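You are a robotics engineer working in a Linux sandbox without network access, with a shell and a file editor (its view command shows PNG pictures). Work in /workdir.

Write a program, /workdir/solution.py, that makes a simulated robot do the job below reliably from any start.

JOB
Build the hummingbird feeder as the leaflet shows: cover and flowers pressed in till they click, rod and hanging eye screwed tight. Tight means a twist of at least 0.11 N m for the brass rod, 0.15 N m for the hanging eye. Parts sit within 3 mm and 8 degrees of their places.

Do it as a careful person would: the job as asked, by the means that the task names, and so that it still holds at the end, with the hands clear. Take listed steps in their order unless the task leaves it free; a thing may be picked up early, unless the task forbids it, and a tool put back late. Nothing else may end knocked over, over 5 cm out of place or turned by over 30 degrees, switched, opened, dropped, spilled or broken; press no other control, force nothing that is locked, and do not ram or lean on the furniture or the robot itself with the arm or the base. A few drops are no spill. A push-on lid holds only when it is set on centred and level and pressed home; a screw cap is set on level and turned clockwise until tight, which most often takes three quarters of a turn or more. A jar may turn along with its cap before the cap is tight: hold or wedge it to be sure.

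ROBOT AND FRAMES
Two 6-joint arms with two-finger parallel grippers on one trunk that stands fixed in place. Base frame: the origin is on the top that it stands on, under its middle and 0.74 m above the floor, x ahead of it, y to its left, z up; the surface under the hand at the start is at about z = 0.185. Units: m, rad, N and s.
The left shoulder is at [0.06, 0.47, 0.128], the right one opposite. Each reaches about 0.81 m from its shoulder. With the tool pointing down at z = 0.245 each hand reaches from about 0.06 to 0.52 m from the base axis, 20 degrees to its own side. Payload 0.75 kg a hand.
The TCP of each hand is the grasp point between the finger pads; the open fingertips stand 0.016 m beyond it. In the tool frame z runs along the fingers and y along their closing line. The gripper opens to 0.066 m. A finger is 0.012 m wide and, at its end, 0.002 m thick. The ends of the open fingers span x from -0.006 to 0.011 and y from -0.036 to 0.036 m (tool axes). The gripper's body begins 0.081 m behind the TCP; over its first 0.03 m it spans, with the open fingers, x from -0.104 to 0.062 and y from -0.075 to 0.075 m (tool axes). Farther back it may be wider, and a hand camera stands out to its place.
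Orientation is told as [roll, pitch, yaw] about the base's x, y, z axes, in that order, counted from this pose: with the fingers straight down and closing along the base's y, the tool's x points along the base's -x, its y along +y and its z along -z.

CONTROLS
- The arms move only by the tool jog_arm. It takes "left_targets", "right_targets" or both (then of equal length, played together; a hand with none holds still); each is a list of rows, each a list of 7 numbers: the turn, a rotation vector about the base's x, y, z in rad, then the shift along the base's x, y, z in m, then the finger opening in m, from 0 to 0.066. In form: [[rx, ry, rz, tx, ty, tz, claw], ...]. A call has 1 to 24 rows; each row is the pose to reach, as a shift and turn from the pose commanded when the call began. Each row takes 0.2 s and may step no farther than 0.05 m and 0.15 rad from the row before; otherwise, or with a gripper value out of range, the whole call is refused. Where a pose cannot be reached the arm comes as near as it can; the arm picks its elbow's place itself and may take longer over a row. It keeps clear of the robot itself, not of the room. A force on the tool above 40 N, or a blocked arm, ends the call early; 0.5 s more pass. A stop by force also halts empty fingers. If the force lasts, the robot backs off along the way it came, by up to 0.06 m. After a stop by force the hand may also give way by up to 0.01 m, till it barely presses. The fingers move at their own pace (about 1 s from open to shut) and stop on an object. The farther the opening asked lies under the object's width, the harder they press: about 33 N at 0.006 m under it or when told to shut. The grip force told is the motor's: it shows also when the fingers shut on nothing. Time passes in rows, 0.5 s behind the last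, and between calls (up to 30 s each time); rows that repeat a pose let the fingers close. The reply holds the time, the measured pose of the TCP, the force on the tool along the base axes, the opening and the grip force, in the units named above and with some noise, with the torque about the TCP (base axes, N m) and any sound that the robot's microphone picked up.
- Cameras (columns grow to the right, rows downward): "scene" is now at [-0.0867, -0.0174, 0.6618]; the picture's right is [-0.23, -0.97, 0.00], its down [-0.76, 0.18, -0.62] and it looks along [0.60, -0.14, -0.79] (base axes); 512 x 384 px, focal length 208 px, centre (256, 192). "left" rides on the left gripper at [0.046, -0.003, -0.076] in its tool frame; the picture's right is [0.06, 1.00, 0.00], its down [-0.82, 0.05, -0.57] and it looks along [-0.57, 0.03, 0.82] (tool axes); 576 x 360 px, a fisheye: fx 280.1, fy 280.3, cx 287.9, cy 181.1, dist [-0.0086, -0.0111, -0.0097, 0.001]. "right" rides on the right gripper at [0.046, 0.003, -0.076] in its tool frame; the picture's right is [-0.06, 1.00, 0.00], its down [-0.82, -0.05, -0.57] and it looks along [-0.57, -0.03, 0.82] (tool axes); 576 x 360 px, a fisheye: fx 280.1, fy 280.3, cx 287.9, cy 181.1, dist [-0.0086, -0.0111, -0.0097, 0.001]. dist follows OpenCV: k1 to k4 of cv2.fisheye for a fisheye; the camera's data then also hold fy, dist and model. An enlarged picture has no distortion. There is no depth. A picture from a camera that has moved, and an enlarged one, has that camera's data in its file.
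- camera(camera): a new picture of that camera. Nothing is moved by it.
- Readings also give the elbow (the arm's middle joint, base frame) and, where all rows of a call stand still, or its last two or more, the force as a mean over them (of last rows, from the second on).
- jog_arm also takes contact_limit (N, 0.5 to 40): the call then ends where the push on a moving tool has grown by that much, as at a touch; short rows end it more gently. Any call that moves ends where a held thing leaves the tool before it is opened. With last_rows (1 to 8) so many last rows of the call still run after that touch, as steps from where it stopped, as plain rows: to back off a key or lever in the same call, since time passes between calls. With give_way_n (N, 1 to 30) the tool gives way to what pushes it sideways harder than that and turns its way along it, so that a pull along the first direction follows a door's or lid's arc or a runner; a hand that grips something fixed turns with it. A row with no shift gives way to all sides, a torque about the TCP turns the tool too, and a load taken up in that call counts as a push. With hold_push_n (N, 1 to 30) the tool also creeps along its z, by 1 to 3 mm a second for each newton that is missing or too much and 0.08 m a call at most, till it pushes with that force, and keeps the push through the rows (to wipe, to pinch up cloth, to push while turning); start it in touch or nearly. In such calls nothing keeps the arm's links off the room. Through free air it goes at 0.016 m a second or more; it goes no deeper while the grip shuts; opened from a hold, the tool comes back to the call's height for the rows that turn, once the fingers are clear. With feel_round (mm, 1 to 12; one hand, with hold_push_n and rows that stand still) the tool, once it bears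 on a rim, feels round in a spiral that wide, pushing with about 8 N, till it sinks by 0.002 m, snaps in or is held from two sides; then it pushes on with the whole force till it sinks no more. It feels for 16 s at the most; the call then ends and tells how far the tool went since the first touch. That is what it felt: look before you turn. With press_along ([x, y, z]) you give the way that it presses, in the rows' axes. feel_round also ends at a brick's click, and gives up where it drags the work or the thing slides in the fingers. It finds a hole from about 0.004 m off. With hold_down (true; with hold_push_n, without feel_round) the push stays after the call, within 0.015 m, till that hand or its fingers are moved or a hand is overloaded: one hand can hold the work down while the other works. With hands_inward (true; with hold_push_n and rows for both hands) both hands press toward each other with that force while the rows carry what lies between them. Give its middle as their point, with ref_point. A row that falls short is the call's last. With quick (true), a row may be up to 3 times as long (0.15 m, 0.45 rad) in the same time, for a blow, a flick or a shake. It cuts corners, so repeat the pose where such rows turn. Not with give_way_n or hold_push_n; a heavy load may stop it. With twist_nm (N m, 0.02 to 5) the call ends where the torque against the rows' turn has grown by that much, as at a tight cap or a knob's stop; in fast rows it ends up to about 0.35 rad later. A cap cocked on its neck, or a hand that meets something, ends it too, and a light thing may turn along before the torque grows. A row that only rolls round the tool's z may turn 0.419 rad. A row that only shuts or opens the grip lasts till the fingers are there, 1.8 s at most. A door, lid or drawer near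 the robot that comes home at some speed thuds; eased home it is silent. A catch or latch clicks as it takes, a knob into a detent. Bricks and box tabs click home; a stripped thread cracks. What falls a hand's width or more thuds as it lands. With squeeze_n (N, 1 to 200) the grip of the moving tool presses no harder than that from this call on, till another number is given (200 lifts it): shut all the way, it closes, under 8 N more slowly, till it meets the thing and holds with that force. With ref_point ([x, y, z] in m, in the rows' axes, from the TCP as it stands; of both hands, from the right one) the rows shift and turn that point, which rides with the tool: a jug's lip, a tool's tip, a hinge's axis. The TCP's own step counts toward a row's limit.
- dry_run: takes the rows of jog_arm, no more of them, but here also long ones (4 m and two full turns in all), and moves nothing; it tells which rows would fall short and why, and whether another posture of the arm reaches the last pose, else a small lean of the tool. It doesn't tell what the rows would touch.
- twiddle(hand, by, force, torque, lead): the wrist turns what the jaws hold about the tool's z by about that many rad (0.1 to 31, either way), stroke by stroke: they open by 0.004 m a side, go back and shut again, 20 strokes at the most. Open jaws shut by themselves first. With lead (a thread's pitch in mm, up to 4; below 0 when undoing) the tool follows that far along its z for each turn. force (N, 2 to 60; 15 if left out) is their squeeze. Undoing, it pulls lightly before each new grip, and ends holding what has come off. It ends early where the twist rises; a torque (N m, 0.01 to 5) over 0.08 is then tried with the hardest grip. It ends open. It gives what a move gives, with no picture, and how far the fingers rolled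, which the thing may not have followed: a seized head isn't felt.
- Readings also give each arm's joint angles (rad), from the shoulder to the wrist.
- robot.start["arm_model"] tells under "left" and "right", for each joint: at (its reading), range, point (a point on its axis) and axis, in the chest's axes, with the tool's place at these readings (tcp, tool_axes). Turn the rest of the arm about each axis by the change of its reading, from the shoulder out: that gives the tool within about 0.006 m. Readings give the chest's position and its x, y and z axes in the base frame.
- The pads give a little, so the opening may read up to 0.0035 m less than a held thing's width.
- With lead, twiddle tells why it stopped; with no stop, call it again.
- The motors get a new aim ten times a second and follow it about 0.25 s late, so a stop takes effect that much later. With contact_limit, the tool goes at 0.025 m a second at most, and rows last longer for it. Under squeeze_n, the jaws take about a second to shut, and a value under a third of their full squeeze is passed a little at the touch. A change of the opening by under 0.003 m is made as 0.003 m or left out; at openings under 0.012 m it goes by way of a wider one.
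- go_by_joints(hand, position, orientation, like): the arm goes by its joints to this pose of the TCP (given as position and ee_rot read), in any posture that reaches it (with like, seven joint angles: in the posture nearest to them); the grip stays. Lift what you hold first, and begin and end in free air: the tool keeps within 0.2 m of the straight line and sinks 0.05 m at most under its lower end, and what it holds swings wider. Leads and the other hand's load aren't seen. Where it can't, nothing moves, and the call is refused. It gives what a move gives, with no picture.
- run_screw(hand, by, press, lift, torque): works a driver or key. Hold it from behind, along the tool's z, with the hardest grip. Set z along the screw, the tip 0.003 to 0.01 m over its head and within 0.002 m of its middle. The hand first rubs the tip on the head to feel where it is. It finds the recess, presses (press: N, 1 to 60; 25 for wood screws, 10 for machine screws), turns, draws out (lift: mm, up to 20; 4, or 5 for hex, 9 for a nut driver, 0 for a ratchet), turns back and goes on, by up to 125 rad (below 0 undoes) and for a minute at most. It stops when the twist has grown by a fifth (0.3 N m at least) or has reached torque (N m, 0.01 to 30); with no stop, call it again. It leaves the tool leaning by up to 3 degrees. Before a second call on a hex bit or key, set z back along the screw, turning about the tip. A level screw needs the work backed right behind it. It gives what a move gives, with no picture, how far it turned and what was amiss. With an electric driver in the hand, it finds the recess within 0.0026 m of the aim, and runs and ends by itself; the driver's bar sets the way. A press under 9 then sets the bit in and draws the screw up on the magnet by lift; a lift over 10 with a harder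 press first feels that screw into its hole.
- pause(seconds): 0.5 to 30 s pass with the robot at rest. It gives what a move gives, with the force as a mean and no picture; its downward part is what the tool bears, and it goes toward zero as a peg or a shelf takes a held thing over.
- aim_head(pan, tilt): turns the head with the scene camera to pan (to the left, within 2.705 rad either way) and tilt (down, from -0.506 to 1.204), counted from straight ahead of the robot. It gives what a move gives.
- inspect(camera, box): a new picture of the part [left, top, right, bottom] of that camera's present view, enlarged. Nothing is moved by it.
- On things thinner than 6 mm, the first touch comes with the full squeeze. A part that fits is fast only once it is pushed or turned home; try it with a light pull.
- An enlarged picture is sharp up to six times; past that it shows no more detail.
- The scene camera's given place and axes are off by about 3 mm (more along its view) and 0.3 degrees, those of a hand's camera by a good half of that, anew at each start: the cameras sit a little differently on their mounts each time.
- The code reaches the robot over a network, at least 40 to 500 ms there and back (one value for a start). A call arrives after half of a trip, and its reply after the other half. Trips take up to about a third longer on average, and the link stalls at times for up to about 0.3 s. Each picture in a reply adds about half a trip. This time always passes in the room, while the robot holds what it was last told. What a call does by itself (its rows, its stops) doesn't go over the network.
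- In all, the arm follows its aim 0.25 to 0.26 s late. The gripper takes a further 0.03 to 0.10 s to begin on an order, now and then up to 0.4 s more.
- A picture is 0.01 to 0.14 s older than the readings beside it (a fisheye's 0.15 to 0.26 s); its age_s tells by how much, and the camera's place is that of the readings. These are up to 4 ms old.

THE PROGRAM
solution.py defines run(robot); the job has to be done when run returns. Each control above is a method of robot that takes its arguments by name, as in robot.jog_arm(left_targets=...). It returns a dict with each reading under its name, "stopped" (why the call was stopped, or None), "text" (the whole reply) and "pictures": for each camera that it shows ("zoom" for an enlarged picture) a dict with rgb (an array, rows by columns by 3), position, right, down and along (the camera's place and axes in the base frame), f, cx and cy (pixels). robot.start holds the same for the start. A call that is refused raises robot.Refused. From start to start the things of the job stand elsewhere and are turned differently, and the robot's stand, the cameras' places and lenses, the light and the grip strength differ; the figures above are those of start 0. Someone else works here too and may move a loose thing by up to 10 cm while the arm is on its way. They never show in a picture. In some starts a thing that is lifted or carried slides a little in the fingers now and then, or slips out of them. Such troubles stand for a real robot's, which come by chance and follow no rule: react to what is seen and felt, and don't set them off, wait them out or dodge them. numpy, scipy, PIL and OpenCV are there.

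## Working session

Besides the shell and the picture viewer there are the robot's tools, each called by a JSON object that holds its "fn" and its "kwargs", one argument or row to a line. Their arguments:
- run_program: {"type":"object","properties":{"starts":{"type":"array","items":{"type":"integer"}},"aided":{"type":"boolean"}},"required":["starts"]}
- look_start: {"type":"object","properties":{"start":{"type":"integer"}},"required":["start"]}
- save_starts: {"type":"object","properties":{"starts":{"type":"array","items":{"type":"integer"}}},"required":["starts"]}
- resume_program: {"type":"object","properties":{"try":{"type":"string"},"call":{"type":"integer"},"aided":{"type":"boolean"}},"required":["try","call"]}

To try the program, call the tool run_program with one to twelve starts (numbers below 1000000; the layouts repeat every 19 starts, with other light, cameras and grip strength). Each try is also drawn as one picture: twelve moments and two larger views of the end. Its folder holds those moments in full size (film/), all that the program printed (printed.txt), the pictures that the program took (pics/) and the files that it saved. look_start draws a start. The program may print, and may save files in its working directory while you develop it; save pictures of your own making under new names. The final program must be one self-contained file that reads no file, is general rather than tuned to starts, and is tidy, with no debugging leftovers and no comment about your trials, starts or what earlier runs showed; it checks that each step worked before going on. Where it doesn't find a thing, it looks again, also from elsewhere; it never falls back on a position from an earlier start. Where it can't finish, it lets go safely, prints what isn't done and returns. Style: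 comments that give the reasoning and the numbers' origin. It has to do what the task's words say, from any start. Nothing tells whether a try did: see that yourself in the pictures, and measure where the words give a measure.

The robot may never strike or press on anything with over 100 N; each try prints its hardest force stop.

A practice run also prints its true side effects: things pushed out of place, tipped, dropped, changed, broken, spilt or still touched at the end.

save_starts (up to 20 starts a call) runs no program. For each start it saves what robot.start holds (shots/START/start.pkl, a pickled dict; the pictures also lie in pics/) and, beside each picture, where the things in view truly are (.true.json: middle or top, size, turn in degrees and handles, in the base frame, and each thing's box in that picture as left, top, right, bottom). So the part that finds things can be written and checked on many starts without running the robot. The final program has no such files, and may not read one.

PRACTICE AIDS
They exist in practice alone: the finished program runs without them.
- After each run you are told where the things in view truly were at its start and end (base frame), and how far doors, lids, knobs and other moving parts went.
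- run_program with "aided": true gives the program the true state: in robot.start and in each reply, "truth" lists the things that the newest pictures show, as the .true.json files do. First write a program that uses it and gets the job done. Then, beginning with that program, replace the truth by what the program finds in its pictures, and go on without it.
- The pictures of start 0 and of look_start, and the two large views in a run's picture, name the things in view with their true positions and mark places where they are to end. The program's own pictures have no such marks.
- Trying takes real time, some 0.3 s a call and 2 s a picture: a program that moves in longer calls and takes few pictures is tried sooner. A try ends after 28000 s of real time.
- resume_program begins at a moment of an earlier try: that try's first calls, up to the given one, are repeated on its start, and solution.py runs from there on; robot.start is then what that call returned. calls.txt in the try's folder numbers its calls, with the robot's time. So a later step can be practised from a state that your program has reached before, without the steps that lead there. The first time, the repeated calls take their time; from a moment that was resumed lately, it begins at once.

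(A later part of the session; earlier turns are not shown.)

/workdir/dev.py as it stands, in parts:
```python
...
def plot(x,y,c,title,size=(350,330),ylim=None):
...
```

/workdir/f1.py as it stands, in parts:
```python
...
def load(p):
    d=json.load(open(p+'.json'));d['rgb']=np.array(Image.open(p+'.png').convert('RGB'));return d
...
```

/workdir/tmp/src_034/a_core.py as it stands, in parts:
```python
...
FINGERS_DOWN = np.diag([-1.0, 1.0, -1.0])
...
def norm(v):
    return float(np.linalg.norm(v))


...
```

```bash
cd /workdir; cat src/e_job.py
```

```text
# ----------------------------------------------------------------------------------------------
# The job, in the leaflet's order.
# ----------------------------------------------------------------------------------------------

# Where the parts' feet end up: ring and cover in the basin's frame, the others in the cover's.
SEATS = {RING: (0, 0, 6.7), COVER: (0, 0, 28), ROD: (0, 0, 30), MOAT: (0, 0, 99.7), EYE: (0, 0, 125.7)}
FLOWER_SEATS = [(x, y, 4.5) for x, y in PORTS]
# How far above its seat a part first meets what it goes onto or into.
MEETS = {RING: 30, COVER: 25, FLOWER: 9.5, ROD: 7, MOAT: 26, EYE: 7.8}
HOVER = 19
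# After a miss the aim is varied (tool's x, y): first along the camera's view, where it sees worst.
ASIDE = [(0, 0), (1.2, 0), (-1.2, 0), (0, 1.2), (0, -1.2)]
PITCH = 1.0
ATTEMPTS = 5
# How far above its seat a nut rests on the start of its thread.
THREADS = {ROD: 6.2, EYE: 3.9}
# What counts as tight and 0.05 N m more. The grip slips at about 0.3 N m.
TWISTS = {ROD: 0.16, EYE: 0.20}


class Job(Bench):
    def __init__(self, robot):
        super().__init__(robot)
        self.basin, self.ring, self.cover = self.parts[:3]
        self.rooms = {}
        self.done = 0

    def steps(self):
        rod, eye = self.part(ROD), self.part(EYE)
        return [("find the parts", self.find_parts), ("calibrate the arms", self.calibrate),
                ("draw the basin near", self.draw_basin_near), ("put on the perch ring", self.put_ring),
                ("press on the cover", self.press_cover),
                # The far ports lie 24 mm farther, and from 630 mm on the hand has to lie low.
                ("bring the feeder near the flowers", lambda: self.move_feeder(COVER, 600)),
                *(("press in a flower", lambda seat=seat: self.press_flower(seat)) for seat in FLOWER_SEATS),
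                # Screwing takes an upright hand, which reaches less far.
                ("bring the feeder near the rod", lambda: self.move_feeder(RING, 0)),
                ("set the rod on", lambda: self.start_thread(rod)), ("screw the rod tight", lambda: self.screw(rod)),
                ("put on the moat cup", self.put_moat),
                ("set the eye on", lambda: self.start_thread(eye)), ("screw the eye tight", lambda: self.screw(eye))]

    def work(self):
        for name, step in self.steps()[self.done:]:
            trouble = None
            for self.attempt in range(ATTEMPTS):
                try:
                    if trouble:
                        self.recover(getattr(trouble, "lost", None))
                    step()
                    break
                except (Trouble, self.robot.Refused) as error:
                    print(f"Trying to {name}: {error}.")
                    trouble = error
            else:
                return
            self.done += 1

    # ---- Getting ready ----

    def find_parts(self):
        for arm in self.arms:
            # Straight up first: a hand may begin low over a side table.
            arm.jump(shifted(arm.tool, UP * max(10, 290 - arm.tool[2, 3])))
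            self.park(arm)
        self.find_middle()
        self.search_by_head()
        self.near_edge = min([self.middle[0] - 60] + [part.place[0] for part in self.known]) - 120

    def calibrate(self):
        for part in (self.ring, self.cover):
            arm = self.arm_for(part)
            self.view(arm, part)
            self.look(arm, part, 5)
        self.search_by_hands()

    def draw_basin_near(self):
        """Both arms work on the basin. Between ring and cover the table is free and in good reach.
        The trays leave 40 mm to spare there; half of that goes to the arm with more to do."""
        spot = (self.ring.place + self.cover.place) / 2 - (25, 0, 0)
        spot[1] += 20 * np.sign(self.cover.place[1] - spot[1])
        spot[1:] = np.clip(spot[1], *self.basin.place[1] + np.array([-25, 25])), self.basin.place[2]
        if max(arm.distance_to(self.basin.place) for arm in self.arms) > max(arm.distance_to(spot) for arm in self.arms) + 25 > 550:
            self.set_aside(self.arm_for(self.basin), self.basin, spot)

    def move_feeder(self, toward, reach):
        """Takes the feeder to where the ring or the cover lay, if it stands beyond this reach of
        the arm there. From the other tray it is handed over by way of the middle."""
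        arm = min(self.arms, key=lambda arm: arm.distance_to(self.rooms[toward]))
        if arm.distance_to(self.cover.place) > arm.distance_to(self.rooms[BASIN]) + 60:
            self.set_aside(self.other(arm), self.cover, self.rooms[BASIN] + SEATS[COVER])
        if arm.held or arm.distance_to(self.cover.place) > reach:
            self.set_aside(arm, self.cover, self.rooms[toward] + SEATS[COVER])

    # ---- Carrying ----

    def arm_for(self, part):
        return min(self.arms, key=lambda arm: (arm.held is not part, arm.distance_to(part.place)))

    def take(self, part, seat, rise, arm=None):
        """Picks a part up so that it can be put on the seat, which is a function of nothing."""
        arm = arm or self.arm_for(part)
        if arm.held is not part:
            self.view(arm, part)
            self.grasp(arm, part, self.plan_hold(arm, part, seat(), rise))
            self.rooms.setdefault(part.shape, arm.source[:3, 3])
            self.lift(arm)
        return arm

    def set_aside(self, arm, part, place):
        self.take(part, lambda: pose(place), 30, arm)
        self.put_down(arm, spun(pose(place), self.placing(arm, part, pose(place), inverse(arm.grip), 30)[1] or 0))
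        self.look(arm, part, 8)

    def put_down(self, arm, place):
        self.travel(arm, shifted(place, UP * 25) @ inverse(arm.grip), 120)
        self.check_grip(arm)
        self.let_down(arm, place)

    def let_down(self, arm, place):
        # Heights are some mm off from one posture to another; 4 mm too deep is only about 5 N.
        arm.move(shifted(place, -UP * 4) @ inverse(arm.grip), 30, touching=True)
        self.release(arm)
        self.back_off(arm)

    def back_off(self, arm, by=40):
        arm.move(arm.within_reach(shifted(arm.tool, UP * by)), 60)

    def bring(self, arm, target, seat, aside, blind=None):
        """Lines the held part up over its seat, and sinks it 5 mm past where it meets the work.
        That last stretch is an arc about the shoulder, so it starts from the same arc."""
        part, meets = arm.held, UP * MEETS[arm.held.shape]
        spin = self.placing(arm, part, target.pose @ pose(seat), inverse(arm.grip), meets[2] + HOVER)[1]
        if spin is None:
            raise Trouble(f"the {arm.side} hand can't reach the {part.shape.name}'s seat")

        def hover():
            joints = arm.backward(spun(target.pose @ pose(seat + meets), spin) @ inverse(arm.grip))
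            joints[1] += HOVER / arm.rates(joints)[2, 1]
            return arm.forward(joints)

        for _ in range(3):
            if norm(difference(arm.tool, hover())[0][:2]) > 15 or not arm.in_step:
                self.travel(arm, hover())
            else:
                arm.move(hover(), 40)
            middle = (carry(arm.tool @ arm.grip, part.shape.middle) + carry(target.pose, seat)) / 2
            picture = self.zoom(arm, middle, 1.1 * part.shape.size)
            self.check_grip(arm, picture)
            if blind:
                blind()
            else:
                target.pose = upright(self.measure(target, picture, 20, (15, 4, 0.02)).pose)
            # What is left must be little enough for the wrist to make up without much lean.
            shift, vector = difference(arm.tool, hover())
            if norm(shift[:2]) < 4.5 and shift[2] < 7 and norm(vector[:2]) < 2 * DEG:
                break
        arm.aim(arm.grip[:3, 3] - (*aside, 0), carry(target.pose, seat + meets), 0.35)
        arm.dip(5 - self.lacking(arm, target, seat + meets)[2])

    def lacking(self, arm, target, seat):
        """The way from the held part's foot to a seat."""
        return carry(target.pose, seat) - (arm.tool @ arm.grip)[:3, 3]

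    def lower(self, arm, target, seat):
        """Lowers the held part till it is nearly seated, or held up. A step of 9 mm can't press
        with more than about 9 N."""
        while (way := self.lacking(arm, target, seat))[2] < -2.5:
            step, before = min(-way[2], 9), arm.tool[2, 3]
            arc = arm.rates(arm.joints)[:3, 1]
            if way[2] > -24 and norm(way - arc * way[2] / arc[2]) < 2:
                arm.dip(step)
            else:
                arm.move(shifted(arm.tool, (*way[:2], -step)), 20, touching=True)
            if before - arm.tool[2, 3] < 0.3 * step:
                break

    def insert(self, arm, target, seat, blind=None):
        """Gets the held part down on its seat. Where it is held up, it is lined up afresh."""
        for aside in ASIDE:
            self.bring(arm, target, seat, aside, blind)
            self.lower(arm, target, seat)
            # A part that is held up may have slid or swung in the fingers instead of stopping them.
            self.check_grip(arm)
            lacking = self.lacking(arm, target, seat)[2]
            if lacking > -5:
                return
            arm.relax()
            self.back_off(arm, MEETS[arm.held.shape] + HOVER + lacking)
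        raise Trouble(f"the {arm.held.shape.name} doesn't go down")

    def check_seat(self, arm, part, target, seat):
        """Measures a part and what it sits on in one picture."""
        picture = self.zoom(arm, part.middle, 1.1 * part.shape.size)
        part.pose = self.measure(part, picture, 6, (4, 4, 0.03)).pose
        base = self.measure(target, picture, 6, (4, 4, 0.01)).pose
        local = inverse(base) @ part.pose
        if norm(local[:3, 3] - seat) > 3 or lean_of(local) > 5 * DEG:
            raise Trouble(f"the {part.shape.name} isn't on its seat")
        target.pose = upright(base)

    # ---- Assembling ----

    def put_loosely(self, part, target):
        seat = SEATS[part.shape]
        arm = self.arm_for(part)
        if not arm.held and norm(part.place - carry(target.pose, seat)) < 15:
            self.view(arm, part)
        if arm.held or norm(part.place - carry(target.pose, seat)) > 5:
            self.take(part, lambda: target.pose @ pose(seat), MEETS[part.shape] + HOVER)
            self.insert(arm, target, seat)
            self.release(arm)
            self.back_off(arm, 30)
        self.check_seat(arm, part, target, seat)
        part.ride(target, seat, part.shape is MOAT)

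    def put_ring(self):
        self.put_loosely(self.ring, self.basin)

    def put_moat(self):
        self.put_loosely(self.part(MOAT), self.cover)

    def click_in(self, arm, target, seat, blind=None):
        part, arm.clicked = arm.held, False
        self.insert(arm, target, seat, blind)
        arm.press(32)
        arm.relax()
        if not arm.clicked:
            raise Trouble(f"the {part.shape.name} didn't click")
        self.release(arm)
        self.back_off(arm, 30)

    def press_cover(self):
        """The cover hides the basin from the hand that holds it. So that hand measures the basin
        first, and the head sees that the ring round it has stayed since."""
        arm, seat = self.arm_for(self.cover), SEATS[COVER]
        if arm.held:
            self.put_down(arm, arm.source)
        self.view(arm, self.basin)
        self.look(arm, self.basin, 5)

        def ring_by_head():
            # Held to its height, so that both fits are off by the same.
            return self.measure(self.ring, self.zoom(None, self.ring.middle, 130), 20, (15, 0.02, 0.0002)).pose[:2, 3]

        def check_basin():
            if norm(ring_by_head() - before) > 2:
                raise Trouble("the basin has been moved", self.basin)

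        before = ring_by_head()
        self.take(self.cover, lambda: self.basin.pose @ pose(seat), 45)
        self.click_in(arm, self.basin, seat, check_basin)
        self.rooms[BASIN] = self.basin.place
        for part in (self.ring, self.basin):
            part.ride(self.cover, (0, 0, SEATS.get(part.shape, (0, 0, 0))[2] - seat[2]))

    def press_flower(self, seat):
        loose = [part for part in self.parts if part.shape is FLOWER and not part.base]
        flower = min(loose, key=lambda part: (self.arm_for(part).held is not part, round(lean_of(part.pose), 1), part.place[1]))
        arm = self.take(flower, lambda: self.cover.pose @ pose(seat), 28)
        self.click_in(arm, self.cover, seat)
        flower.ride(self.cover, seat, fast=True)

    def caught(self, arm):
        """A light pull. If the thread has caught the held nut, the feeder comes along."""
        before, height = self.cover.pose, arm.tool[2, 3]
        arm.dip(-11, touching=False)
        risen = arm.tool[2, 3] - height
        self.cover.pose = shifted(before, UP * risen / 2)
        picture = self.zoom(arm, (arm.tool @ arm.grip)[:3, 3] - UP * 20, 60)
        sight = self.sight_of(self.cover, picture, 8, (4, 6, 0.02))
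        self.cover.pose = before
        if self.expect(self.cover, sight).pose[2, 3] - before[2, 3] < risen / 2:
            return False
        arm.dip(risen + 1)
        return True

    def start_thread(self, part):
        seat = SEATS[part.shape]
        arm = self.take(part, lambda: self.cover.pose @ pose(seat), 28, self.arm_for(self.cover))
        for aside in ASIDE:
            self.bring(arm, self.cover, seat, aside)
            arm.dip(max(1, 4 - self.lacking(arm, self.cover, seat + UP * THREADS[part.shape])[2]))
            arm.twist(arm.grip[:3, 3], 0.5, 5)
            if self.caught(arm):
                self.release(arm)
                return part.ride(self.cover, seat + UP * THREADS[part.shape])
        raise Trouble(f"the thread doesn't catch the {part.shape.name}")

    def turn_nut(self, arm, part, end, force):
        """One stroke. Tells whether the nut is tight: the twist rose, and at once rose again."""
        before, stops = arm.joints[5], 0
        while stops < 2 and arm.joints[5] < end + 0.4 * stops - 0.15 < HIGHEST[5]:
            arm.bear(force)
            start = arm.joints[5]
            arm.roll(end + 0.4 * stops, 0.1, PITCH, twist_nm=TWISTS[part.shape])
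            stops = (stops if arm.joints[5] - start < 0.6 else 0) + 1 if arm.reply["stopped"] else 0
        by = arm.joints[5] - before
        part.local = shifted(spun(part.local, -by), -UP * PITCH * by / (2 * np.pi))
        part.local[2, 3] = max(part.local[2, 3], SEATS[part.shape][2])
        return stops == 2

    def screw(self, part):
        """Turns a nut with the wrist, stroke by stroke, bearing down so that the feeder stays put."""
        if not part.base:
            self.start_thread(part)
        arm, seat = self.arm_for(self.cover), SEATS[part.shape]
        width, height = HOLDS[part.shape][0], HOLDS[part.shape][1] + 16
        # The eye's ring must pass between the fingers, so it is gripped anew each half turn.
        end, stroke = (1.6, np.pi) if part.shape is EYE else (2.55, 5.3)
        axis, force = part.place, 15
        for count in range(20):
            angle = end - stroke
            if part.shape is EYE:
                angle = (arm.heading_to(axis) - heading_of(part.pose) + 2.8) % np.pi - 2.8
            axes, arm.opening = tool_axes(arm.heading_to(axis) - angle, 0), 46
            if count:
                arm.roll(angle)
            else:
                tool = pose(part.place + UP * (height + 5), axes)
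                if norm(arm.tool[:3, 3] - tool[:3, 3]) > 25:
                    self.travel(arm, tool)
                arm.follow(arm.swing(arm.tool, tool, 40))
            # The feeder may have turned along, but the nut stands as the fingers left it.
            spin, before = part.pose[:3, :3], self.cover.pose
            self.cover.pose = upright(self.measure(self.cover, self.zoom(arm, part.place, 60), 12, (8, 3, 0.01), True).pose)
            part.pose = pose(part.place, spin)
            if norm(difference(before, self.cover.pose)[1]) > 10 * DEG:
                force = min(force + 4, 27)
            # The fingers draw the feeder back to one axis; following it would let it wander off.
            if norm((part.place - axis)[:2]) > 3.5:
                axis = part.place
            arm.settle(pose((*axis[:2], part.place[2] + height), axes))
            arm.shut()
            if abs(arm.width - width) > 4.5:
                loose = part.local[2, 3] > seat[2] + THREADS[part.shape] - 0.4
                raise Trouble(f"the fingers didn't shut on the {part.shape.name}", part if loose else self.cover)
            tight = self.turn_nut(arm, part, end, force)
            # The hand has slid down a little: onto the rod's top, or into the moat cup.
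            arm.relax(32)
            arm.move(shifted(arm.tool, UP * max(3, part.place[2] + height + 4 - arm.tool[2, 3])), 30)
            if not arm.in_step:
                arm.jump(shifted(arm.tool, UP * 2))
            if tight and part.local[2, 3] > seat[2] + 1.5:
                raise Trouble(f"the {part.shape.name} binds before it is down")
            if tight:
                return part.ride(self.cover, seat, fast=part.shape is ROD)
        raise Trouble(f"the {part.shape.name} doesn't get tight")

    # ---- Troubles ----

    def get_clear(self, arm, keep):
        """Takes a hand away from the work. What it holds waits over where it came from, if it may
        be kept and still sits well in the fingers; else it is put back there."""
        arm.relax()
        part = arm.held
        if part and arm.width < 2.5:
            arm.held = None
            self.lose(part)
        if not arm.held:
            arm.relax(max(arm.width + 16, 46))
        if arm.tool[2, 3] < 240:
            self.back_off(arm)
        if arm.held:
            self.travel(arm, shifted(arm.source, UP * 30) @ inverse(arm.grip), 120)
            try:
                self.check_grip(arm)
            except Trouble:
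                keep = False
            if keep:
                return
            self.let_down(arm, arm.source)
            self.lose(part)
        self.park(arm)

    def lose(self, part):
        while part.base and (part.fast or part.shape is BASIN):
            part = part.base
        part.local, part.base = part.pose, None
        if part not in self.missing and all(arm.held is not part for arm in self.arms):
            self.missing.append(part)

    def recover(self, lost):
        for arm in self.arms:
            self.get_clear(arm, keep=self.attempt < 3 and not self.missing)
        if lost:
            self.lose(lost)
        if self.middle is not None:
            self.search_by_head()
            self.search_by_hands()

    def finish(self):
        for arm in self.arms:
            try:
                self.get_clear(arm, keep=False)
            except (Trouble, self.robot.Refused) as error:
                print(f"The {arm.side} hand can't get clear: {error}.")
        left = [name for name, _ in self.steps()[self.done:]]
        print("Not done: " + "; ".join(left) + "." if left else "The feeder is built.")


def run(robot):
    job = Job(robot)
    job.work()
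    job.finish()
```

```bash
cd /workdir; cat src/debug.py src/full.py build.py ed.py ev.py cp.py lg.py sh.py h1.py
```

```text
import pickle, os, sys, time, base64
np.set_printoptions(linewidth=200, suppress=True, precision=1)
NAMES = {'nectar basin': BASIN, 'perch ring': RING, 'ant moat cup': MOAT, 'feeder cover': COVER, 'flower port': FLOWER, 'brass rod': ROD, 'hanging eye': EYE}
HALF = {'nectar basin': 32.5, 'perch ring': 15, 'ant moat cup': 13, 'feeder cover': 15, 'flower port': 11.5, 'brass rod': 51.5, 'hanging eye': 24}
SHAPES = {s.name: s for s in NAMES.values()}
Shape.__reduce__ = lambda self: (shape_named, (self.name,))
def shape_named(name): return SHAPES[name]


class Spy:
    def __init__(self, robot):
        self.r, self.start, self.Refused, self.n, self.truth, self.log = robot, robot.start, robot.Refused, 0, [], []
    def __getattr__(self, name):
        def call(**k):
            self.n += 1
            r = getattr(self.r, name)(**k)
            if 'truth' in r: self.truth = r['truth']
            self.log.append((self.n, name, k, {a: b for a, b in r.items() if a not in ('pictures',)}))
            extra = [l for l in r['text'].split('\n') if not l.startswith(('t:', 'left_', 'right_', 'chest', 'head pan', 'left joints', 'right joints', 'taken'))]
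            extra = [l for l in extra if not l.startswith('stop')]
            if (extra and not r['pictures']) or r['stopped']: print(f'   [{self.n}] {name}', (r['stopped'] or '')[:80], extra or '')
            return r
        return call
    def tell(self, *names):
        for t in self.truth:
            if t['name'] in NAMES and (not names or NAMES[t['name']] in names):
                print('   true', t['name'], (np.array(t['centre']) * 1000 - [0, 0, HALF[t['name']]]), 'yaw', t.get('yaw'), 'tilt', t.get('tilt'))


SPY = None
def draw(sight, others=(), tag=''):
    pic = sight.picture; im = pic.rgb[..., ::-1].copy()
    p, u, n = pic.outline(sight.shape, sight.local, screens_in(pic, others)); ok = pic.holds(u); u, n = u[ok], n[ok]
    if len(u):
        for a, b in zip(u, pic.edge_offsets(u, n, 2)): cv2.circle(im, tuple((a * 16).astype(int)), 18, (0, 255, 0) if abs(b) < 1 else (255, 0, 0), -1, cv2.LINE_AA, 4)
    im = np.ascontiguousarray(im[::-1, ::-1] if pic.arm else im)
    cv2.putText(im, f'{SPY.n} {sight.match:.2f} {sight.shown:.2f}', (5, 25), 0, 0.8, (255, 255, 255), 2)
    cv2.imwrite(f'fit_{SPY.n:03d}_{sight.shape.name.split()[-1]}{tag}.jpg', im)

_locate = locate
def locate(shape, picture, guess, reach, doubt, *a, **k):
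    s = _locate(shape, picture, guess, reach, doubt, *a, **k)
    if SPY and sys._getframe(1).f_code.co_name != 'scan':
        draw(s, a[0] if a else ()); sh, v = difference(guess, s.pose)
        print(f' [{SPY.n}] {sys._getframe(1).f_code.co_name} {shape.name} by {picture.arm.side if picture.arm else "head"} m{s.match:.2f} s{s.shown:.2f} at', s.pose[:3, 3], 'moved', sh, np.degrees(v))
        SPY.log.append((SPY.n, 'sight', shape.name, dict(jpg=cv2.imencode('.png', picture.rgb)[1], focal=picture.focal, centre=picture.centre, given=picture.given, camera=picture.pose, guess=guess, pose=s.pose, reach=reach, doubt=doubt, side=picture.arm and picture.arm.side, screens=[(b.faces, m) for b, m in picture.screens], others=[(o.name, p) for o, p in (a[0] if a else ())], match=s.match)))
    return s


def flat(o, seen):
    """State without classes, for a later resume."""
    if isinstance(o, Shape): return ('shape', o.name)
    if isinstance(o, Spy): return ('robot',)
    if isinstance(o, (Part, Arm, Bench)):
        if id(o) in seen: return ('ref', id(o))
        seen.add(id(o))
        return ('obj', id(o), type(o).__name__, {k: flat(v, seen) for k, v in vars(o).items()})
    if isinstance(o, (list, tuple)): return ('list', [flat(v, seen) for v in o])
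    if isinstance(o, dict) and any(isinstance(k, (Part, Shape)) for k in o): return ('dict', [(flat(k, seen), flat(v, seen)) for k, v in o.items()])
    return ('raw', o)
def unflat(f, made):
    if f[0] == 'shape': return SHAPES[f[1]]
    if f[0] == 'robot': return SPY
    if f[0] == 'ref': return made[f[1]]
    if f[0] == 'obj':
        o = made[f[1]] = object.__new__(globals()[f[2]])
        if f[2] == 'Part': o.base = None
        for k, v in f[3].items(): setattr(o, k, unflat(v, made))
        if f[2] == 'Arm' and hasattr(o, 'sag'): o.command, o.bias = o.command + o.sag, np.zeros(6); del o.sag
        return o
    if f[0] == 'list': return [unflat(v, made) for v in f[1]]
    if f[0] == 'dict': return {unflat(k, made): unflat(v, made) for k, v in f[1]}
    return f[1]
def small(start):
    return {'pictures': {k: {a: (np.zeros(np.shape(b), np.uint8) if a == 'rgb' else b) for a, b in v.items()} for k, v in start['pictures'].items()}}
def checkpoint(job, tag):
    import zlib
    head = job.head; job.head = small({'pictures': {'s': head}})['pictures']['s']
    open(f'state_{tag}.bin', 'wb').write(zlib.compress(pickle.dumps((SPY.n, small(SPY.start), flat(job, set())))))
    job.head = head
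    print(f'== {tag} at call {SPY.n}')
def restore(robot):
    import zlib
    global SPY
    SPY = Spy(robot)
    if not STATE: return None
    SPY.n, SPY.start, f = pickle.loads(zlib.decompress(base64.b64decode(STATE)))
    return unflat(f, {})
def run(robot):
    try:
        test(restore(robot))
    except SystemError as e:
        print(e)
    finally:
        pickle.dump(SPY.log, open('log.pkl', 'wb'))
def tr(shape):
    for t in SPY.truth:
        if NAMES.get(t['name']) is shape: return ' '.join('%.0f' % v for v in np.array(t['centre']) * 1000 - [0, 0, HALF[t['name']]]) + ' y%s t%s' % (t.get('yaw'), t.get('tilt'))
def state(a, tag='', *shapes):
    print('  ', SPY.n, tag, a.tool[:3, 3], np.degrees(a.tool[:2, 2]), 'F', a.force.round(), 'Tz', round(a.torque[2], 2), 'roll %.3f' % a.joints[5], 'w', round(a.width, 1), *('| %s' % tr(s) for s in shapes))

_steps = Job.steps
def steps(self):
    def wrap(i, name, step):
        def go():
            print('##', i, name, 'call', SPY.n, 't', max(a.reply['t'] for a in self.arms))
            step()
            self.done += 1; checkpoint(self, str(i)); self.done -= 1
        return name, go
    return [wrap(i, *s) for i, s in enumerate(_steps(self))]
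Job.steps = steps
def traced(cls, name):
    f = getattr(cls, name)
    def g(self, *a, **k):
        r = f(self, *a, **k)
        arm = self if cls is Arm else next(x for x in a if isinstance(x, Arm))
        sh = [arm.held.shape] if arm.held and arm.held.shape is not FLOWER else [ROD, EYE] if name == 'roll' else []
        if name != 'roll' or k: state(arm, name + ('' if r is None else '=%s' % r) + ' ' + arm.side[0] + ' tilt%.0f' % np.degrees(np.arccos(-arm.tool[2, 2])), *sh, *([] if name == 'grasp' else [COVER if tr(COVER) and name == 'roll' else BASIN]))
        return r
    setattr(cls, name, g)
for c, n in ((Job, 'grasp'), (Job, 'bring'), (Job, 'insert'), (Arm, 'press'), (Arm, 'roll'), (Arm, 'twist'), (Arm, 'aim'), (Job, 'caught')): traced(c, n)
def test(job):
    job = job or Job(SPY)
    job.attempt = 0
    job.work()
    job.finish()

_recover = Job.recover
def recover(self, lost):
    if STOP_AT_TROUBLE: raise SystemError('stop at trouble')
    print('!! recover', lost and lost.shape.name, 'call', SPY.n)
    _recover(self, lost)
Job.recover = recover
"""build.py [extra src names...] [state=path]"""
import sys,glob,base64
args=[a for a in sys.argv[1:] if '=' not in a and a!='stop'];st=[a[6:] for a in sys.argv[1:] if a.startswith('state=')]
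parts=sorted(glob.glob('src/[a-h]_*.py'))+['src/'+a+'.py' for a in args]
t=''.join(open(p).read() for p in parts)
if 'debug' in args: t+='\nSTATE=%r\n'%(base64.b64encode(open(st[0],'rb').read()) if st else None)
if 'debug' in args: t+='STOP_AT_TROUBLE=%r\n'%('stop' in sys.argv)
open('solution.py','w').write(t);exec(compile(t,'solution.py','exec'),{'__name__':'x'});print('built')
def sub(p,*pairs):
    p='src/'+p if not p.startswith('src/') else p
    t=open(p).read()
    for a,b in pairs:
        assert t.count(a)==1,(p,a,t.count(a))
        t=t.replace(a,b)
    open(p,'w').write(t)
def cut(p,start,end,new):
    p='src/'+p;t=open(p).read()
    assert t.count(start)==1,(start,t.count(start))
    i=t.index(start);j=t.index(end,i+1) if end else len(t)
    open(p,'w').write(t[:i]+new+t[j:])
import sys,glob,re
for d in sorted(sum([glob.glob(f'runs/{a}*') for a in sys.argv[1:]],[]),key=lambda s:(s[:8],int(s.split('start')[1]))):
    L=open(d+'/printed.txt').read().split('\n');step='';cnt={};ev=[];low=[]
    for l in L:
        if l.startswith('## '): step=l.split()[1]
        m=re.match(r'\s+\d+ (bring|caught=False)',l)
        if m: cnt[step,m[1]]=cnt.get((step,m[1]),0)+1
        if l.startswith(('Trying','Not done','Traceback','The ')) or ('stopped' in l and 'torque grew' not in l and not l.startswith('Trying')): ev.append(f'   <{step}> '+l.strip()[:170])
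    print(d,' '.join(f'{k[0]}:{k[1]}x{v}' for k,v in cnt.items() if v>1 or k[1]!='bring'));print('\n'.join(ev))
"""cp.py run first last : printed.txt between calls, only best sight per call+part"""
import sys,glob,re
L=open(glob.glob(f'runs/{sys.argv[1]}*')[0]+'/printed.txt').read().split('\n');a,b=int(sys.argv[2]),int(sys.argv[3]);n=0;out=[];key=None
for l in L:
    m=re.match(r'\s+\[?(\d+)\]? ',l) or re.search(r'call (\d+)',l)
    if m: n=int(m[1])
    if not a<=n<=b or ' aim ' in l and 'aim' not in sys.argv: continue
    s=re.match(r' \[(\d+)\] sight_of (.*) by (\w+) m([\d.]+)',l)
    l=re.sub(r' +',' ',l).replace('sight_of ','').replace('[ ','[').replace(' ]',']')[:175]
    if s and key and key[0]==s.group(1,2):
        key[2]+=1
        if float(s[4])>key[1]: key[1]=float(s[4]);key[3]=l
        out[-1]=key[3]+f' (of {key[2]})';continue
    key=[s.group(1,2),float(s[4]),1,l] if s else None
    out.append(l)
print('\n'.join(out))
"""lg.py run first last side names"""
import pickle,numpy as np,sys,glob
from scipy.spatial.transform import Rotation as R
np.set_printoptions(linewidth=200,suppress=True,precision=1)
side=sys.argv[4]
for e in pickle.load(open(glob.glob(f'runs/{sys.argv[1]}*/log.pkl')[0],'rb')):
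    if e[1]=='jog_arm' and int(sys.argv[2])<=e[0]<=int(sys.argv[3]):
        r=e[3];T=[t for t in r.get('truth',[]) if any(n in t['name'] for n in sys.argv[5:])]
        rows=e[2].get(side+'_targets')
        if not rows: continue
        print(e[0],len(rows),np.array(rows[-1][3:6])*1000,'->',np.array(r[side+'_position'])*1000,np.degrees(r[side+'_ee_rot']),'F',np.array(r[side+'_contact_force']).round(),'Tz',r[side+'_ft_torque'][2],'w%.1f'%(1000*r[side+'_gripper_width']),*['| %d %d %d y%s t%s'%(*np.array(t['centre'])*1000,t['yaw'],t.get('tilt')) for t in T],'STOP' if r['stopped'] else '')
"""sh.py run pattern... : contact sheet of fit pictures"""
import sys,glob,cv2,numpy as np
run=glob.glob(f'runs/{sys.argv[1]}*')[0];size=int(sys.argv[2]);fs=[]
for p in sys.argv[3:] or ['']:
    fs+=sorted(glob.glob(f'{run}/fit_{p}*.jpg')) or sorted(glob.glob(f'{run}/pics/{p}*.png')) or sorted(glob.glob(f'{run}/film/{p}*'))
ims=[cv2.imread(f) for f in fs];ims=[cv2.copyMakeBorder(i,0,max(0,i.shape[1]-i.shape[0]),0,0,0) for i in ims];ims=[cv2.resize(i,(size,size),interpolation=cv2.INTER_AREA) for i in ims]
n=min(len(ims),1800//size);ims+=[0*ims[0]]*(-len(ims)%n)
cv2.imwrite('tmp/a.png',np.vstack([np.hstack(ims[i:i+n]) for i in range(0,len(ims),n)]))
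from dev import *
for n,sh,d in sights('038_start2'):
    if n in (77,79) and sh is BASIN:
        p=pic_of(d);oth=[(SHAPES[a],b) for a,b in d['others']]
        print(n,d['guess'][:3,3],d['pose'][:3,3],d['match'],d['doubt'],d['camera'][:3,3])
        print([(round(s,2),g[:3,3]) for s,g in hunt(sh,p,[d['guess']],20,oth,keep=5)])
        R=[]
        for dx,dy in itertools.product(range(-12,5,3),repeat=2):
            g=shifted(d['pose'],(dx,dy,2));s=fit(sh,p,g,d['doubt'],oth,widest=4);R.append((s.match,s.pose[:3,3],np.degrees(s.pose[:2,2]),dx,dy))
        for r in sorted(R,key=lambda r:-r[0])[:8]: print(r)
```

```bash
cd /workdir; python3 ev.py 040; cat dev.py; ls runs | tail -12
```

```text
runs/040_start0 8:bringx2 12:bringx6
   <12> Trying to put on the moat cup: the moat cup doesn't go down.
   <14> The feeder is built.
runs/040_start2 3:bringx4
   <3> Trying to put on the perch ring: the perch ring isn't where it should be.
   <3> Trying to put on the perch ring: the perch ring isn't where it should be.
   <3> Trying to put on the perch ring: the perch ring isn't where it should be.
   <9> [284] jog_arm stopped in row 4 (right hand): the force on the tool passed its limit at 40 N (t
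   <9> Trying to bring the feeder near the rod: the right arm was stopped: stopped in row 4 (right hand): the force on the tool passed its limit at 40 N (the readings are from a
   <9> [292] jog_arm stopped in row 3 (right hand): the force on the tool passed its limit at 40 N (t
   <9> Trying to bring the feeder near the rod: the right arm was stopped: stopped in row 3 (right hand): the force on the tool passed its limit at 40 N (the readings are from a
   <14> The feeder is built.
runs/040_start3 3:bringx3
   <3> Trying to put on the perch ring: the perch ring isn't where it should be.
   <3> Trying to put on the perch ring: the perch ring isn't where it should be.
   <3> Trying to put on the perch ring: the basin isn't where it should be.
   <3> Trying to put on the perch ring: the right hand can't reach the perch ring's seat.
   <3> Trying to put on the perch ring: the perch ring isn't where it should be.
   <3> Not done: put on the perch ring; press on the cover; bring the feeder near the flowers; press in a flower; press in a flower; press in a flower; bring the feeder near the
runs/040_start4 12:bringx3
   <14> The feeder is built.
runs/040_start9 
   <1> Trying to calibrate the arms: can't find the flower.
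   <1> Trying to calibrate the arms: can't find the flower.
   <7> Trying to press in a flower: the left hand can't reach the flower's seat.
   <7> Trying to press in a flower: the left hand can't reach the flower's seat.
   <12> Trying to put on the moat cup: the moat cup isn't where it should be.
   <14> The feeder is built.
runs/040_start11 3:bringx2
   <2> Trying to draw the basin near: the basin isn't where it should be.
   <2> Trying to draw the basin near: the basin isn't where it should be.
   <3> Trying to put on the perch ring: the perch ring isn't where it should be.
   <4> [127] jog_arm stopped in row 6 (left hand): the held thing left the tool; the commanded pose i
   <4> Trying to press on the cover: the left arm was stopped: stopped in row 6 (left hand): the held thing left the tool; the commanded pose is now the measured one.
   <11> Trying to screw the rod tight: the cover isn't where it should be.
   <14> The feeder is built.
import pickle,cv2,numpy as np,glob,time,solution as s
from solution import *
np.set_printoptions(linewidth=200,suppress=True,precision=2)
NAMES={'nectar basin':BASIN,'perch ring':RING,'ant moat cup':MOAT,'feeder cover':COVER,'flower port':FLOWER,'brass rod':ROD,'hanging eye':EYE}
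HALF={'nectar basin':32.5,'perch ring':15,'ant moat cup':13,'feeder cover':15,'flower port':11.5,'brass rod':51.5,'hanging eye':24}
def true_pose(t):
    return pose(np.array(t['centre'])*1000-[0,0,HALF[t['name']]],turn(UP*t['yaw']*DEG))
def survey_logs():
    for p in sorted(glob.glob('runs/01[01]_start*/log.pkl')):
        L=pickle.load(open(p,'rb'));T={}
        for o in L:
            for t in o['truth']:
                if t['name'] in NAMES:T[(t['name'],tuple(t['centre']))]=t
        yield int(p.split('start')[1].split('/')[0]),[Picture(o['pictures']['zoom'],None,[]) for o in L[1:]],list(T.values())
def draw(sights,size=480):
    pic=sights[0].picture;im=cv2.resize(pic.rgb[...,::-1],(size,size),interpolation=cv2.INTER_CUBIC);k=size/pic.rgb.shape[0]
    for si in sights:
        p,u,n=pic.outline(si.shape,si.local,pic.screens)
        ok=pic.holds(u);u,n=u[ok],n[ok]
        if not len(u): continue
        o=pic.edge_offsets(u,n,2)
        for a,b in zip(u,o): cv2.circle(im,tuple((((a+.5)*k-.5)*16).astype(int)),14,(0,255,0) if abs(b)<1 else (255,0,0),-1,cv2.LINE_AA,4)
    return np.ascontiguousarray(im[::-1,::-1] if pic.arm else im)
def sheet(ims,n,name='tmp/a.png'):
    ims=list(ims)+[0*ims[0]]*(-len(ims)%n)
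    cv2.imwrite(name,np.vstack([np.hstack(ims[i:i+n]) for i in range(0,len(ims),n)]))
def pic_of(d):
    p=object.__new__(Picture);p.rgb=cv2.imdecode(d['jpg'],1);p.arm=None;p.focal=d['focal'];p.centre=d['centre'];p.given=d['camera'];p.fields={}
    p.smooth=cv2.GaussianBlur(p.rgb.astype(np.float32),(0,0),0.8);p.screens=[]
    for f,m in d['screens']:
        b=object.__new__(Block);b.faces=f;p.screens.append((b,m))
    return p
SHAPES={x.name:x for x in NAMES.values()}
def sights(run):
    for f in sorted(glob.glob(f'runs/{run}*/log.pkl')):
        for e in pickle.load(open(f,'rb')):
            if e[1]=='sight': e[3]['run']=f.split('/')[1];yield e[0],SHAPES[e[2]],e[3]
def vote(S,rs,zs):
    V=np.zeros((len(zs),len(rs)));a=np.arange(48)*2*np.pi/48
    for si in S:
        p=si.picture;R,Z,A=np.meshgrid(rs,zs,a);X=np.stack([R*np.cos(A),R*np.sin(A),Z],-1).reshape(-1,3);T=np.stack([-np.sin(A),np.cos(A),0*A],-1).reshape(-1,3)
        u=p.pixels(carry(si.local,X));t=unit(p.pixels(carry(si.local,X+.05*T))-u);n=np.c_[-t[:,1],t[:,0]]
        g=lambda o:cv2.remap(p.smooth,(u+o*n).astype('f').reshape(-1,48*len(rs),2),None,cv2.INTER_LINEAR,borderMode=cv2.BORDER_REPLICATE).reshape(-1,3)
        m=np.linalg.norm(g(.5)-g(-.5),axis=1);V+=(m/(m+6)).reshape(len(zs),len(rs),48).mean(2)
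    return V/len(S)
def peaks(V,rs,zs,n=8):
    V=V.astype('f');k=np.argwhere(V>=cv2.dilate(V,np.ones((5,5))));k=sorted(k,key=lambda i:-V[tuple(i)])[:n]
    return ' '.join('(r%.1f z%.1f %.2f)'%(rs[j],zs[i],V[i,j]) for i,j in k)
def plot(x,y,c,title,size=(350,330),ylim=None):
    im=np.full((size[1],size[0],3),255,np.uint8);x=np.array(x);y=np.array(y)
    if not len(x): return im
    x0,x1=x.min()-1e-6,x.max()+1e-6;y0,y1=ylim or (y.min()-1e-6,y.max()+1e-6)
    X=lambda v:int(40+(v-x0)/(x1-x0)*(size[0]-50));Y=lambda v:int(size[1]-20-(v-y0)/(y1-y0)*(size[1]-45))
    for v in np.linspace(y0,y1,5): cv2.line(im,(40,Y(v)),(size[0],Y(v)),(220,)*3);cv2.putText(im,'%.3g'%v,(0,Y(v)),0,.4,(0,0,0))
    for v in np.linspace(x0,x1,4): cv2.putText(im,'%.3g'%v,(X(v)-20,size[1]-4),0,.4,(0,0,0))
    for a,b,k in zip(x,y,c): cv2.circle(im,(X(a),Y(b)),2,(0,0,255) if k else (255,0,0),-1)
    cv2.putText(im,title,(60,15),0,.5,(0,0,0));return im
036_start1
037_start1
038_start0
038_start1
038_start2
038_start3
040_start0
040_start11
040_start2
040_start3
040_start4
040_start9
```

```bash
cd /workdir; python3 cp.py 040_start2 272 305; python3 lg.py 040_start2 278 296 right cover
```

```text
 [273] cover by right m0.78 s0.63 at [414.5 36.5 25.] moved [-0.7 0.4 0.6] [-0.1 0.2 0.1]
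 281 grasp r tilt15 [413.5 34.4 58.5] [5. 14.3] F [-1. -1. 1.] Tz -0.02 roll -0.283 w 32.4 | 410 35 28 y101.0 t0
 [283] cover by right m0.77 s0.34 at [413.5 35. 49.5] moved [1.6 -0.3 0.4] [-0.6 -0.4 -0.1]
 [284] jog_arm stopped in row 4 (right hand): the force on the tool passed its limit at 40 N (t 
Trying to bring the feeder near the rod: the right arm was stopped: stopped in row 4 (right hand): the force on the tool passed its limit at 40 N (the readings are from after 
!! recover None call 284
 [291] cover by right m0.76 s0.35 at [413.8 35. 50.5] moved [-0.1 0. -0.1] [0. 0.1 0.1]
## 9 bring the feeder near the rod call 291 t 472.1
 [292] jog_arm stopped in row 3 (right hand): the force on the tool passed its limit at 40 N (t 
Trying to bring the feeder near the rod: the right arm was stopped: stopped in row 3 (right hand): the force on the tool passed its limit at 40 N (the readings are from after 
!! recover None call 292
 [299] cover by right m0.76 s0.33 at [414.1 36. 50.7] moved [-0.1 1.4 -0.1] [3. -0.1 1.3]
## 9 bring the feeder near the rod call 299 t 484.3
 [302] cover by right m0.71 s0.33 at [438.7 -251.9 54.1] moved [0.3 -0. -0.1] [-0. -0.4 0.] (of 9)
278 2 [-0.1 -0.   0.2] -> [411.   34.7  58.9] [ -3.3 -13.8  71.4] F [12. 18.  3.] Tz 0.01 w50.1 | 410 35 43 y101.0 t0 
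279 2 [ -0.3  -0.6 -17.1] -> [410.9  34.1  57. ] [ -3.3 -13.6  71.4] F [-3. -6.  3.] Tz 0.01 w50.1 | 410 35 43 y101.0 t0 
280 2 [-0.1  1.3 14.8] -> [410.5  34.8  56.7] [ -3.1 -13.7  71.4] F [ 7. 11.  1.] Tz 0.01 w50.1 | 410 35 43 y101.0 t0 
281 3 [0. 0. 0.] -> [410.1  35.1  56.8] [ -2.9 -13.8  71.3] F [-1. -1.  1.] Tz -0.02 w32.4 | 410 35 43 y101.0 t0 
282 4 [ 0.7  0.1 47.2] -> [409.4  33.9  80.7] [ -2.7 -13.   70.9] F [ -0.  -1. -12.] Tz 0.04 w32.4 | 409 34 67 y101.0 t1 
284 15 [  21.9 -287.9  -33. ] -> [419.1  11.4  84. ] [ -2.3 -11.2  66.9] F [-19. -25.  -7.] Tz 0.0 w32.4 | 418 11 70 y97.0 t3 STOP
287 4 [ 1.8  2.1 21.4] -> [420.3  14.6  85. ] [ -2.6 -12.1  67.2] F [12. 16. -2.] Tz 0.03 w32.4 | 419 14 71 y97.0 t2 
288 5 [ 1.3  2.3 29.4] -> [422.1  17.8 134.2] [ -3.1 -13.5  66.9] F [-20. -26. -10.] Tz 0.03 w32.4 | 421 17 120 y97.0 t0 
289 4 [-16.1  18.1 -53.3] -> [408.5  33.7  85. ] [ -2.4 -14.1  71.3] F [3. 3. 4.] Tz -0.04 w32.4 | 408 34 71 y101.0 t1 
292 13 [  25.  -288.1    9.9] -> [418.   11.   64.7] [ -1.8 -11.5  67.7] F [-18. -23.  -6.] Tz -0.05 w32.4 | 417 11 51 y99.0 t2 STOP
295 4 [ 2.3  2.7 21.4] -> [417.3  13.8  65.6] [ -1.6 -11.7  67.8] F [ 3.  3. -6.] Tz -0.05 w32.4 | 416 14 52 y99.0 t2 
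296 5 [-0.7  1.7 29.4] -> [418.5  16.9 104.7] [ -1.7 -12.3  67.4] F [-4. -4. -5.] Tz -0.01 w32.4 | 417 17 91 y99.0 t2 
```

```bash
cd /workdir; cat > i1.py <<'E'
from dev import *
X=[];Y=[];C=[];X2=[];Y2=[];C2=[]
for f in sorted(glob.glob('runs/0[34]*/log.pkl')):
    for e in pickle.load(open(f,'rb')):
        if e[1] in('jog_arm','go_by_joints'):
            side=e[2].get('hand') or ('left' if 'left_targets' in e[2] else 'right');r=e[3]
            q=r[side+'_joint angles'];F=np.array(r[side+'_contact_force'])
            p=np.array(r[side+'_position'])*1000
            from scipy.spatial.transform import Rotation as R
            ax=R.from_euler('xyz',r[side+'_ee_rot']).as_matrix()@FINGERS_DOWN
            w=p-199.7*ax[:,2]-np.array([60,470 if side=='left' else -470,128])
            b=np.arccos(np.clip((w@w-305.9**2-300.1**2)/(2*305.9*300.1),-1,1))
            if e[1]=='jog_arm': X.append(b);Y.append(norm(F));C.append(bool(r['stopped'] and '40 N' in r['stopped']))
            else: X2.append(b);Y2.append(norm(F));C2.append(bool(r['stopped']))
            if r['stopped'] and '40 N' in r['stopped']: print(f,e[0],e[1],round(b,2),F)
cv2.imwrite('tmp/a.png',np.hstack([plot(X,Y,C,'jog',(700,450),(0,45)),plot(X2,Y2,C2,'joints',(700,450),(0,45))]))
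E
python3 i1.py
```

```text
runs/040_start2/log.pkl 284 jog_arm 0.57 [-19.2 -24.9  -7.4]
runs/040_start2/log.pkl 292 jog_arm 0.64 [-18.1 -23.4  -6.4]
```

View /workdir/tmp/a.png

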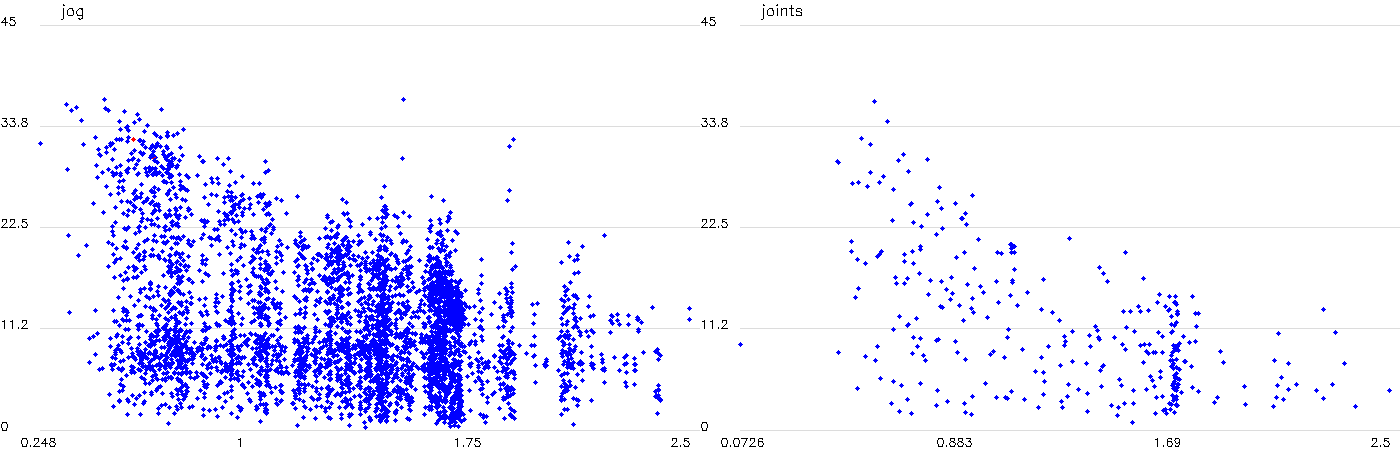

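```bash
cd /workdir; python3 cp.py 040_start11 8 135 | cut -c1-150
```

```text
== 0 at call 13
## 1 calibrate the arms call 13 t 12.6
 [16] perch ring by right m0.89 s0.87 at [425.6 -341.1 4.3] moved [2.2 1.6 5.6] [0.9 -1.5 0.3]
 [17] perch ring by right m0.88 s0.88 at [419.5 -344.3 2.8] moved [-0.1 -0. -0.1] [-0. -0.1 -0.]
 [22] cover by left m0.95 s0.94 at [425. 201.9 8.4] moved [5. -3.7 9.] [0.3 -2.3 -0.5]
 [23] cover by left m0.93 s0.94 at [419.4 202.5 6.8] moved [0. 0.1 0.] [0. -0. 0.]
== 1 at call 23
## 2 draw the basin near call 23 t 62.3
 [28] basin by right m0.90 s0.90 at [569.7 -96.8 -5.2] moved [-0.4 -4.5 -0.] [-0.5 -0.2 0.]
 [31] basin by right m0.90 s0.66 at [570.3 -97.1 -5.1] moved [-0.5 1.1 0.1] [0. 0.3 -0.]
 36 grasp r tilt23 [566.6 -99.5 51.7] [19.3 10.5] F [16. 13. -0.] Tz -0.01 roll 0.147 w 15.0 | 573 -99 0 y-11.0 t0
 [38] basin by right m0.84 s0.40 at [571.2 -98.5 20.6] moved [1.3 -0.9 -0.7] [0. 0.1 -0.]
 [41] basin by right m0.41 s0.40 at [395.2 -66.6 15.2] moved [-1.8 -2. -1.6] [-0.4 0.7 0.] (of 9)
Trying to draw the basin near: the basin isn't where it should be.
!! recover basin call 41
 [48] basin by right m0.81 s0.41 at [571.4 -98.3 23.4] moved [-0.2 0.1 -4.6] [-0. 0.3 -0.]
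## 2 draw the basin near call 48 t 108.9
 [51] basin by right m0.79 s0.41 at [394.2 -73.5 48.3] moved [0. 0.1 -0.1] [0.2 -0.1 0.]
 [55] basin by right m0.25 s0.60 at [394.4 -74. 21.2] moved [-0.1 -0.5 1.2] [0.4 -0.1 -0.1]
Trying to draw the basin near: the basin isn't where it should be.
!! recover basin call 55
## 2 draw the basin near call 65 t 137.9
== 2 at call 65
## 3 put on the perch ring call 65 t 137.9
 [68] perch ring by right m0.87 s0.90 at [420.7 -346.1 3.2] moved [1.4 -2. 0.4] [0. -0.1 -1.6]
 [71] perch ring by right m0.89 s0.67 at [421. -345.8 2.1] moved [0.4 0.4 -1.] [0.2 0.1 0.2]
 76 grasp r tilt0 [423.8 -441.8 34.6] [0.1 0.3] F [-7. -0. 4.] Tz -0.06 roll 0.022 w 4.6 | 420 -347 5 y92.0 t0
 [78] perch ring by right m0.91 s0.45 at [421.4 -348.4 31.5] moved [-0.2 -1.7 0.] [-0.5 -0.5 0.5]
 [81] perch ring by right m0.80 s0.45 at [396.4 -73.3 48.3] moved [0.1 -0.1 -2.1] [-0.7 -0.2 0.]
 [81] basin by right m0.82 s0.58 at [394.4 -75.8 -5.] moved [1.3 -3.5 -0.5] [-0.6 -0.3 -0.1]
 86 bring r tilt1 [449.4 -153.4 60.5] [-1.1 -0.1] F [-9. -8. -0.] Tz -0.02 roll 0.047 w 4.4 | 396 -78 34 y125.0 t1 | 395 -76 0 y9.0 t0
 [90] perch ring by right m0.52 s0.30 at [391.4 -73.4 12.7] moved [-1.5 1.8 -3.9] [7.3 4.1 -1.1] (of 21)
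Trying to put on the perch ring: the perch ring isn't where it should be.
!! recover perch ring call 90
 [97] perch ring by right m0.87 s0.45 at [422.2 -346. 37.1] moved [0.3 0.2 3.] [1. -0.4 -0.]
## 3 put on the perch ring call 97 t 204.5
 [100] perch ring by right m0.87 s0.44 at [396.9 -75.5 48.3] moved [0.1 -0.2 -1.2] [-0.5 -0.4 0.1]
 [100] basin by right m0.80 s0.57 at [394.7 -76.9 -4.8] moved [0.3 -1.1 0.2] [-0.5 -0.5 -0.1]
 101 bring r tilt1 [449. -153.7 60.4] [-0.8 0.2] F [3. 2. 5.] Tz -0.03 roll 0.050 w 4.4 | 396 -78 32 y125.0 t0 | 395 -77 0 y9.0 t0
 [105] perch ring by right m0.58 s0.44 at [393.1 -78.4 1.9] moved [0.1 0.4 1.] [1. 0.1 -0.3] (of 21)
 105 insert r tilt2 [447.4 -155.8 33.6] [-1.6 -0.3] F [-6. -4. 3.] Tz 0.01 roll 0.047 w 4.4 | 394 -79 7 y125.0 t1 | 395 -78 0 y9.0 t0
 [108] perch ring by right m0.69 s0.49 at [393.5 -78.1 1.5] moved [0.4 0.3 -0.4] [0.1 -0.2 0.1]
 [108] basin by right m0.79 s0.40 at [393.8 -76.5 -6.] moved [-0.9 0.4 -1.3] [0.3 -0.1 0.]
== 3 at call 108
## 4 press on the cover call 108 t 228.2
 [113] basin by left m0.85 s0.74 at [391.5 -76.7 0.6] moved [-2.3 -0.2 6.7] [-0.2 0.3 0.1]
 [114] basin by left m0.88 s0.75 at [390.3 -77.4 0.3] moved [0.1 -0.1 -0.2] [-0.1 -0. 0.]
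 [115] perch ring by head m0.68 s0.63 at [390.8 -75.1 6.9] moved [0.7 2.2 -0.] [-0. -0. 0.3]
 [118] cover by left m0.96 s0.94 at [418.2 201.7 7.1] moved [-1.2 -0.8 0.3] [0. -0. -1.7]
 [121] cover by left m0.84 s0.80 at [419.1 201.7 5.1] moved [0.9 0. -2.] [0. -0.1 -0.]
 124 grasp l tilt23 [415.8 205.2 38.6] [15.2 -15.9] F [-4. 3. 2.] Tz -0.12 roll 0.301 w 32.0 | 423 203 5 y88.0 t0
 [126] cover by left m0.95 s0.42 at [419.9 201.5 32.5] moved [2.1 0.6 -0.] [-0.3 -0.2 0.]
 [127] jog_arm stopped in row 6 (left hand): the held thing left the tool; the commanded pose i 
Trying to press on the cover: the left arm was stopped: stopped in row 6 (left hand): the held thing left the tool; the commanded pose is now the meas
!! recover None call 127
```

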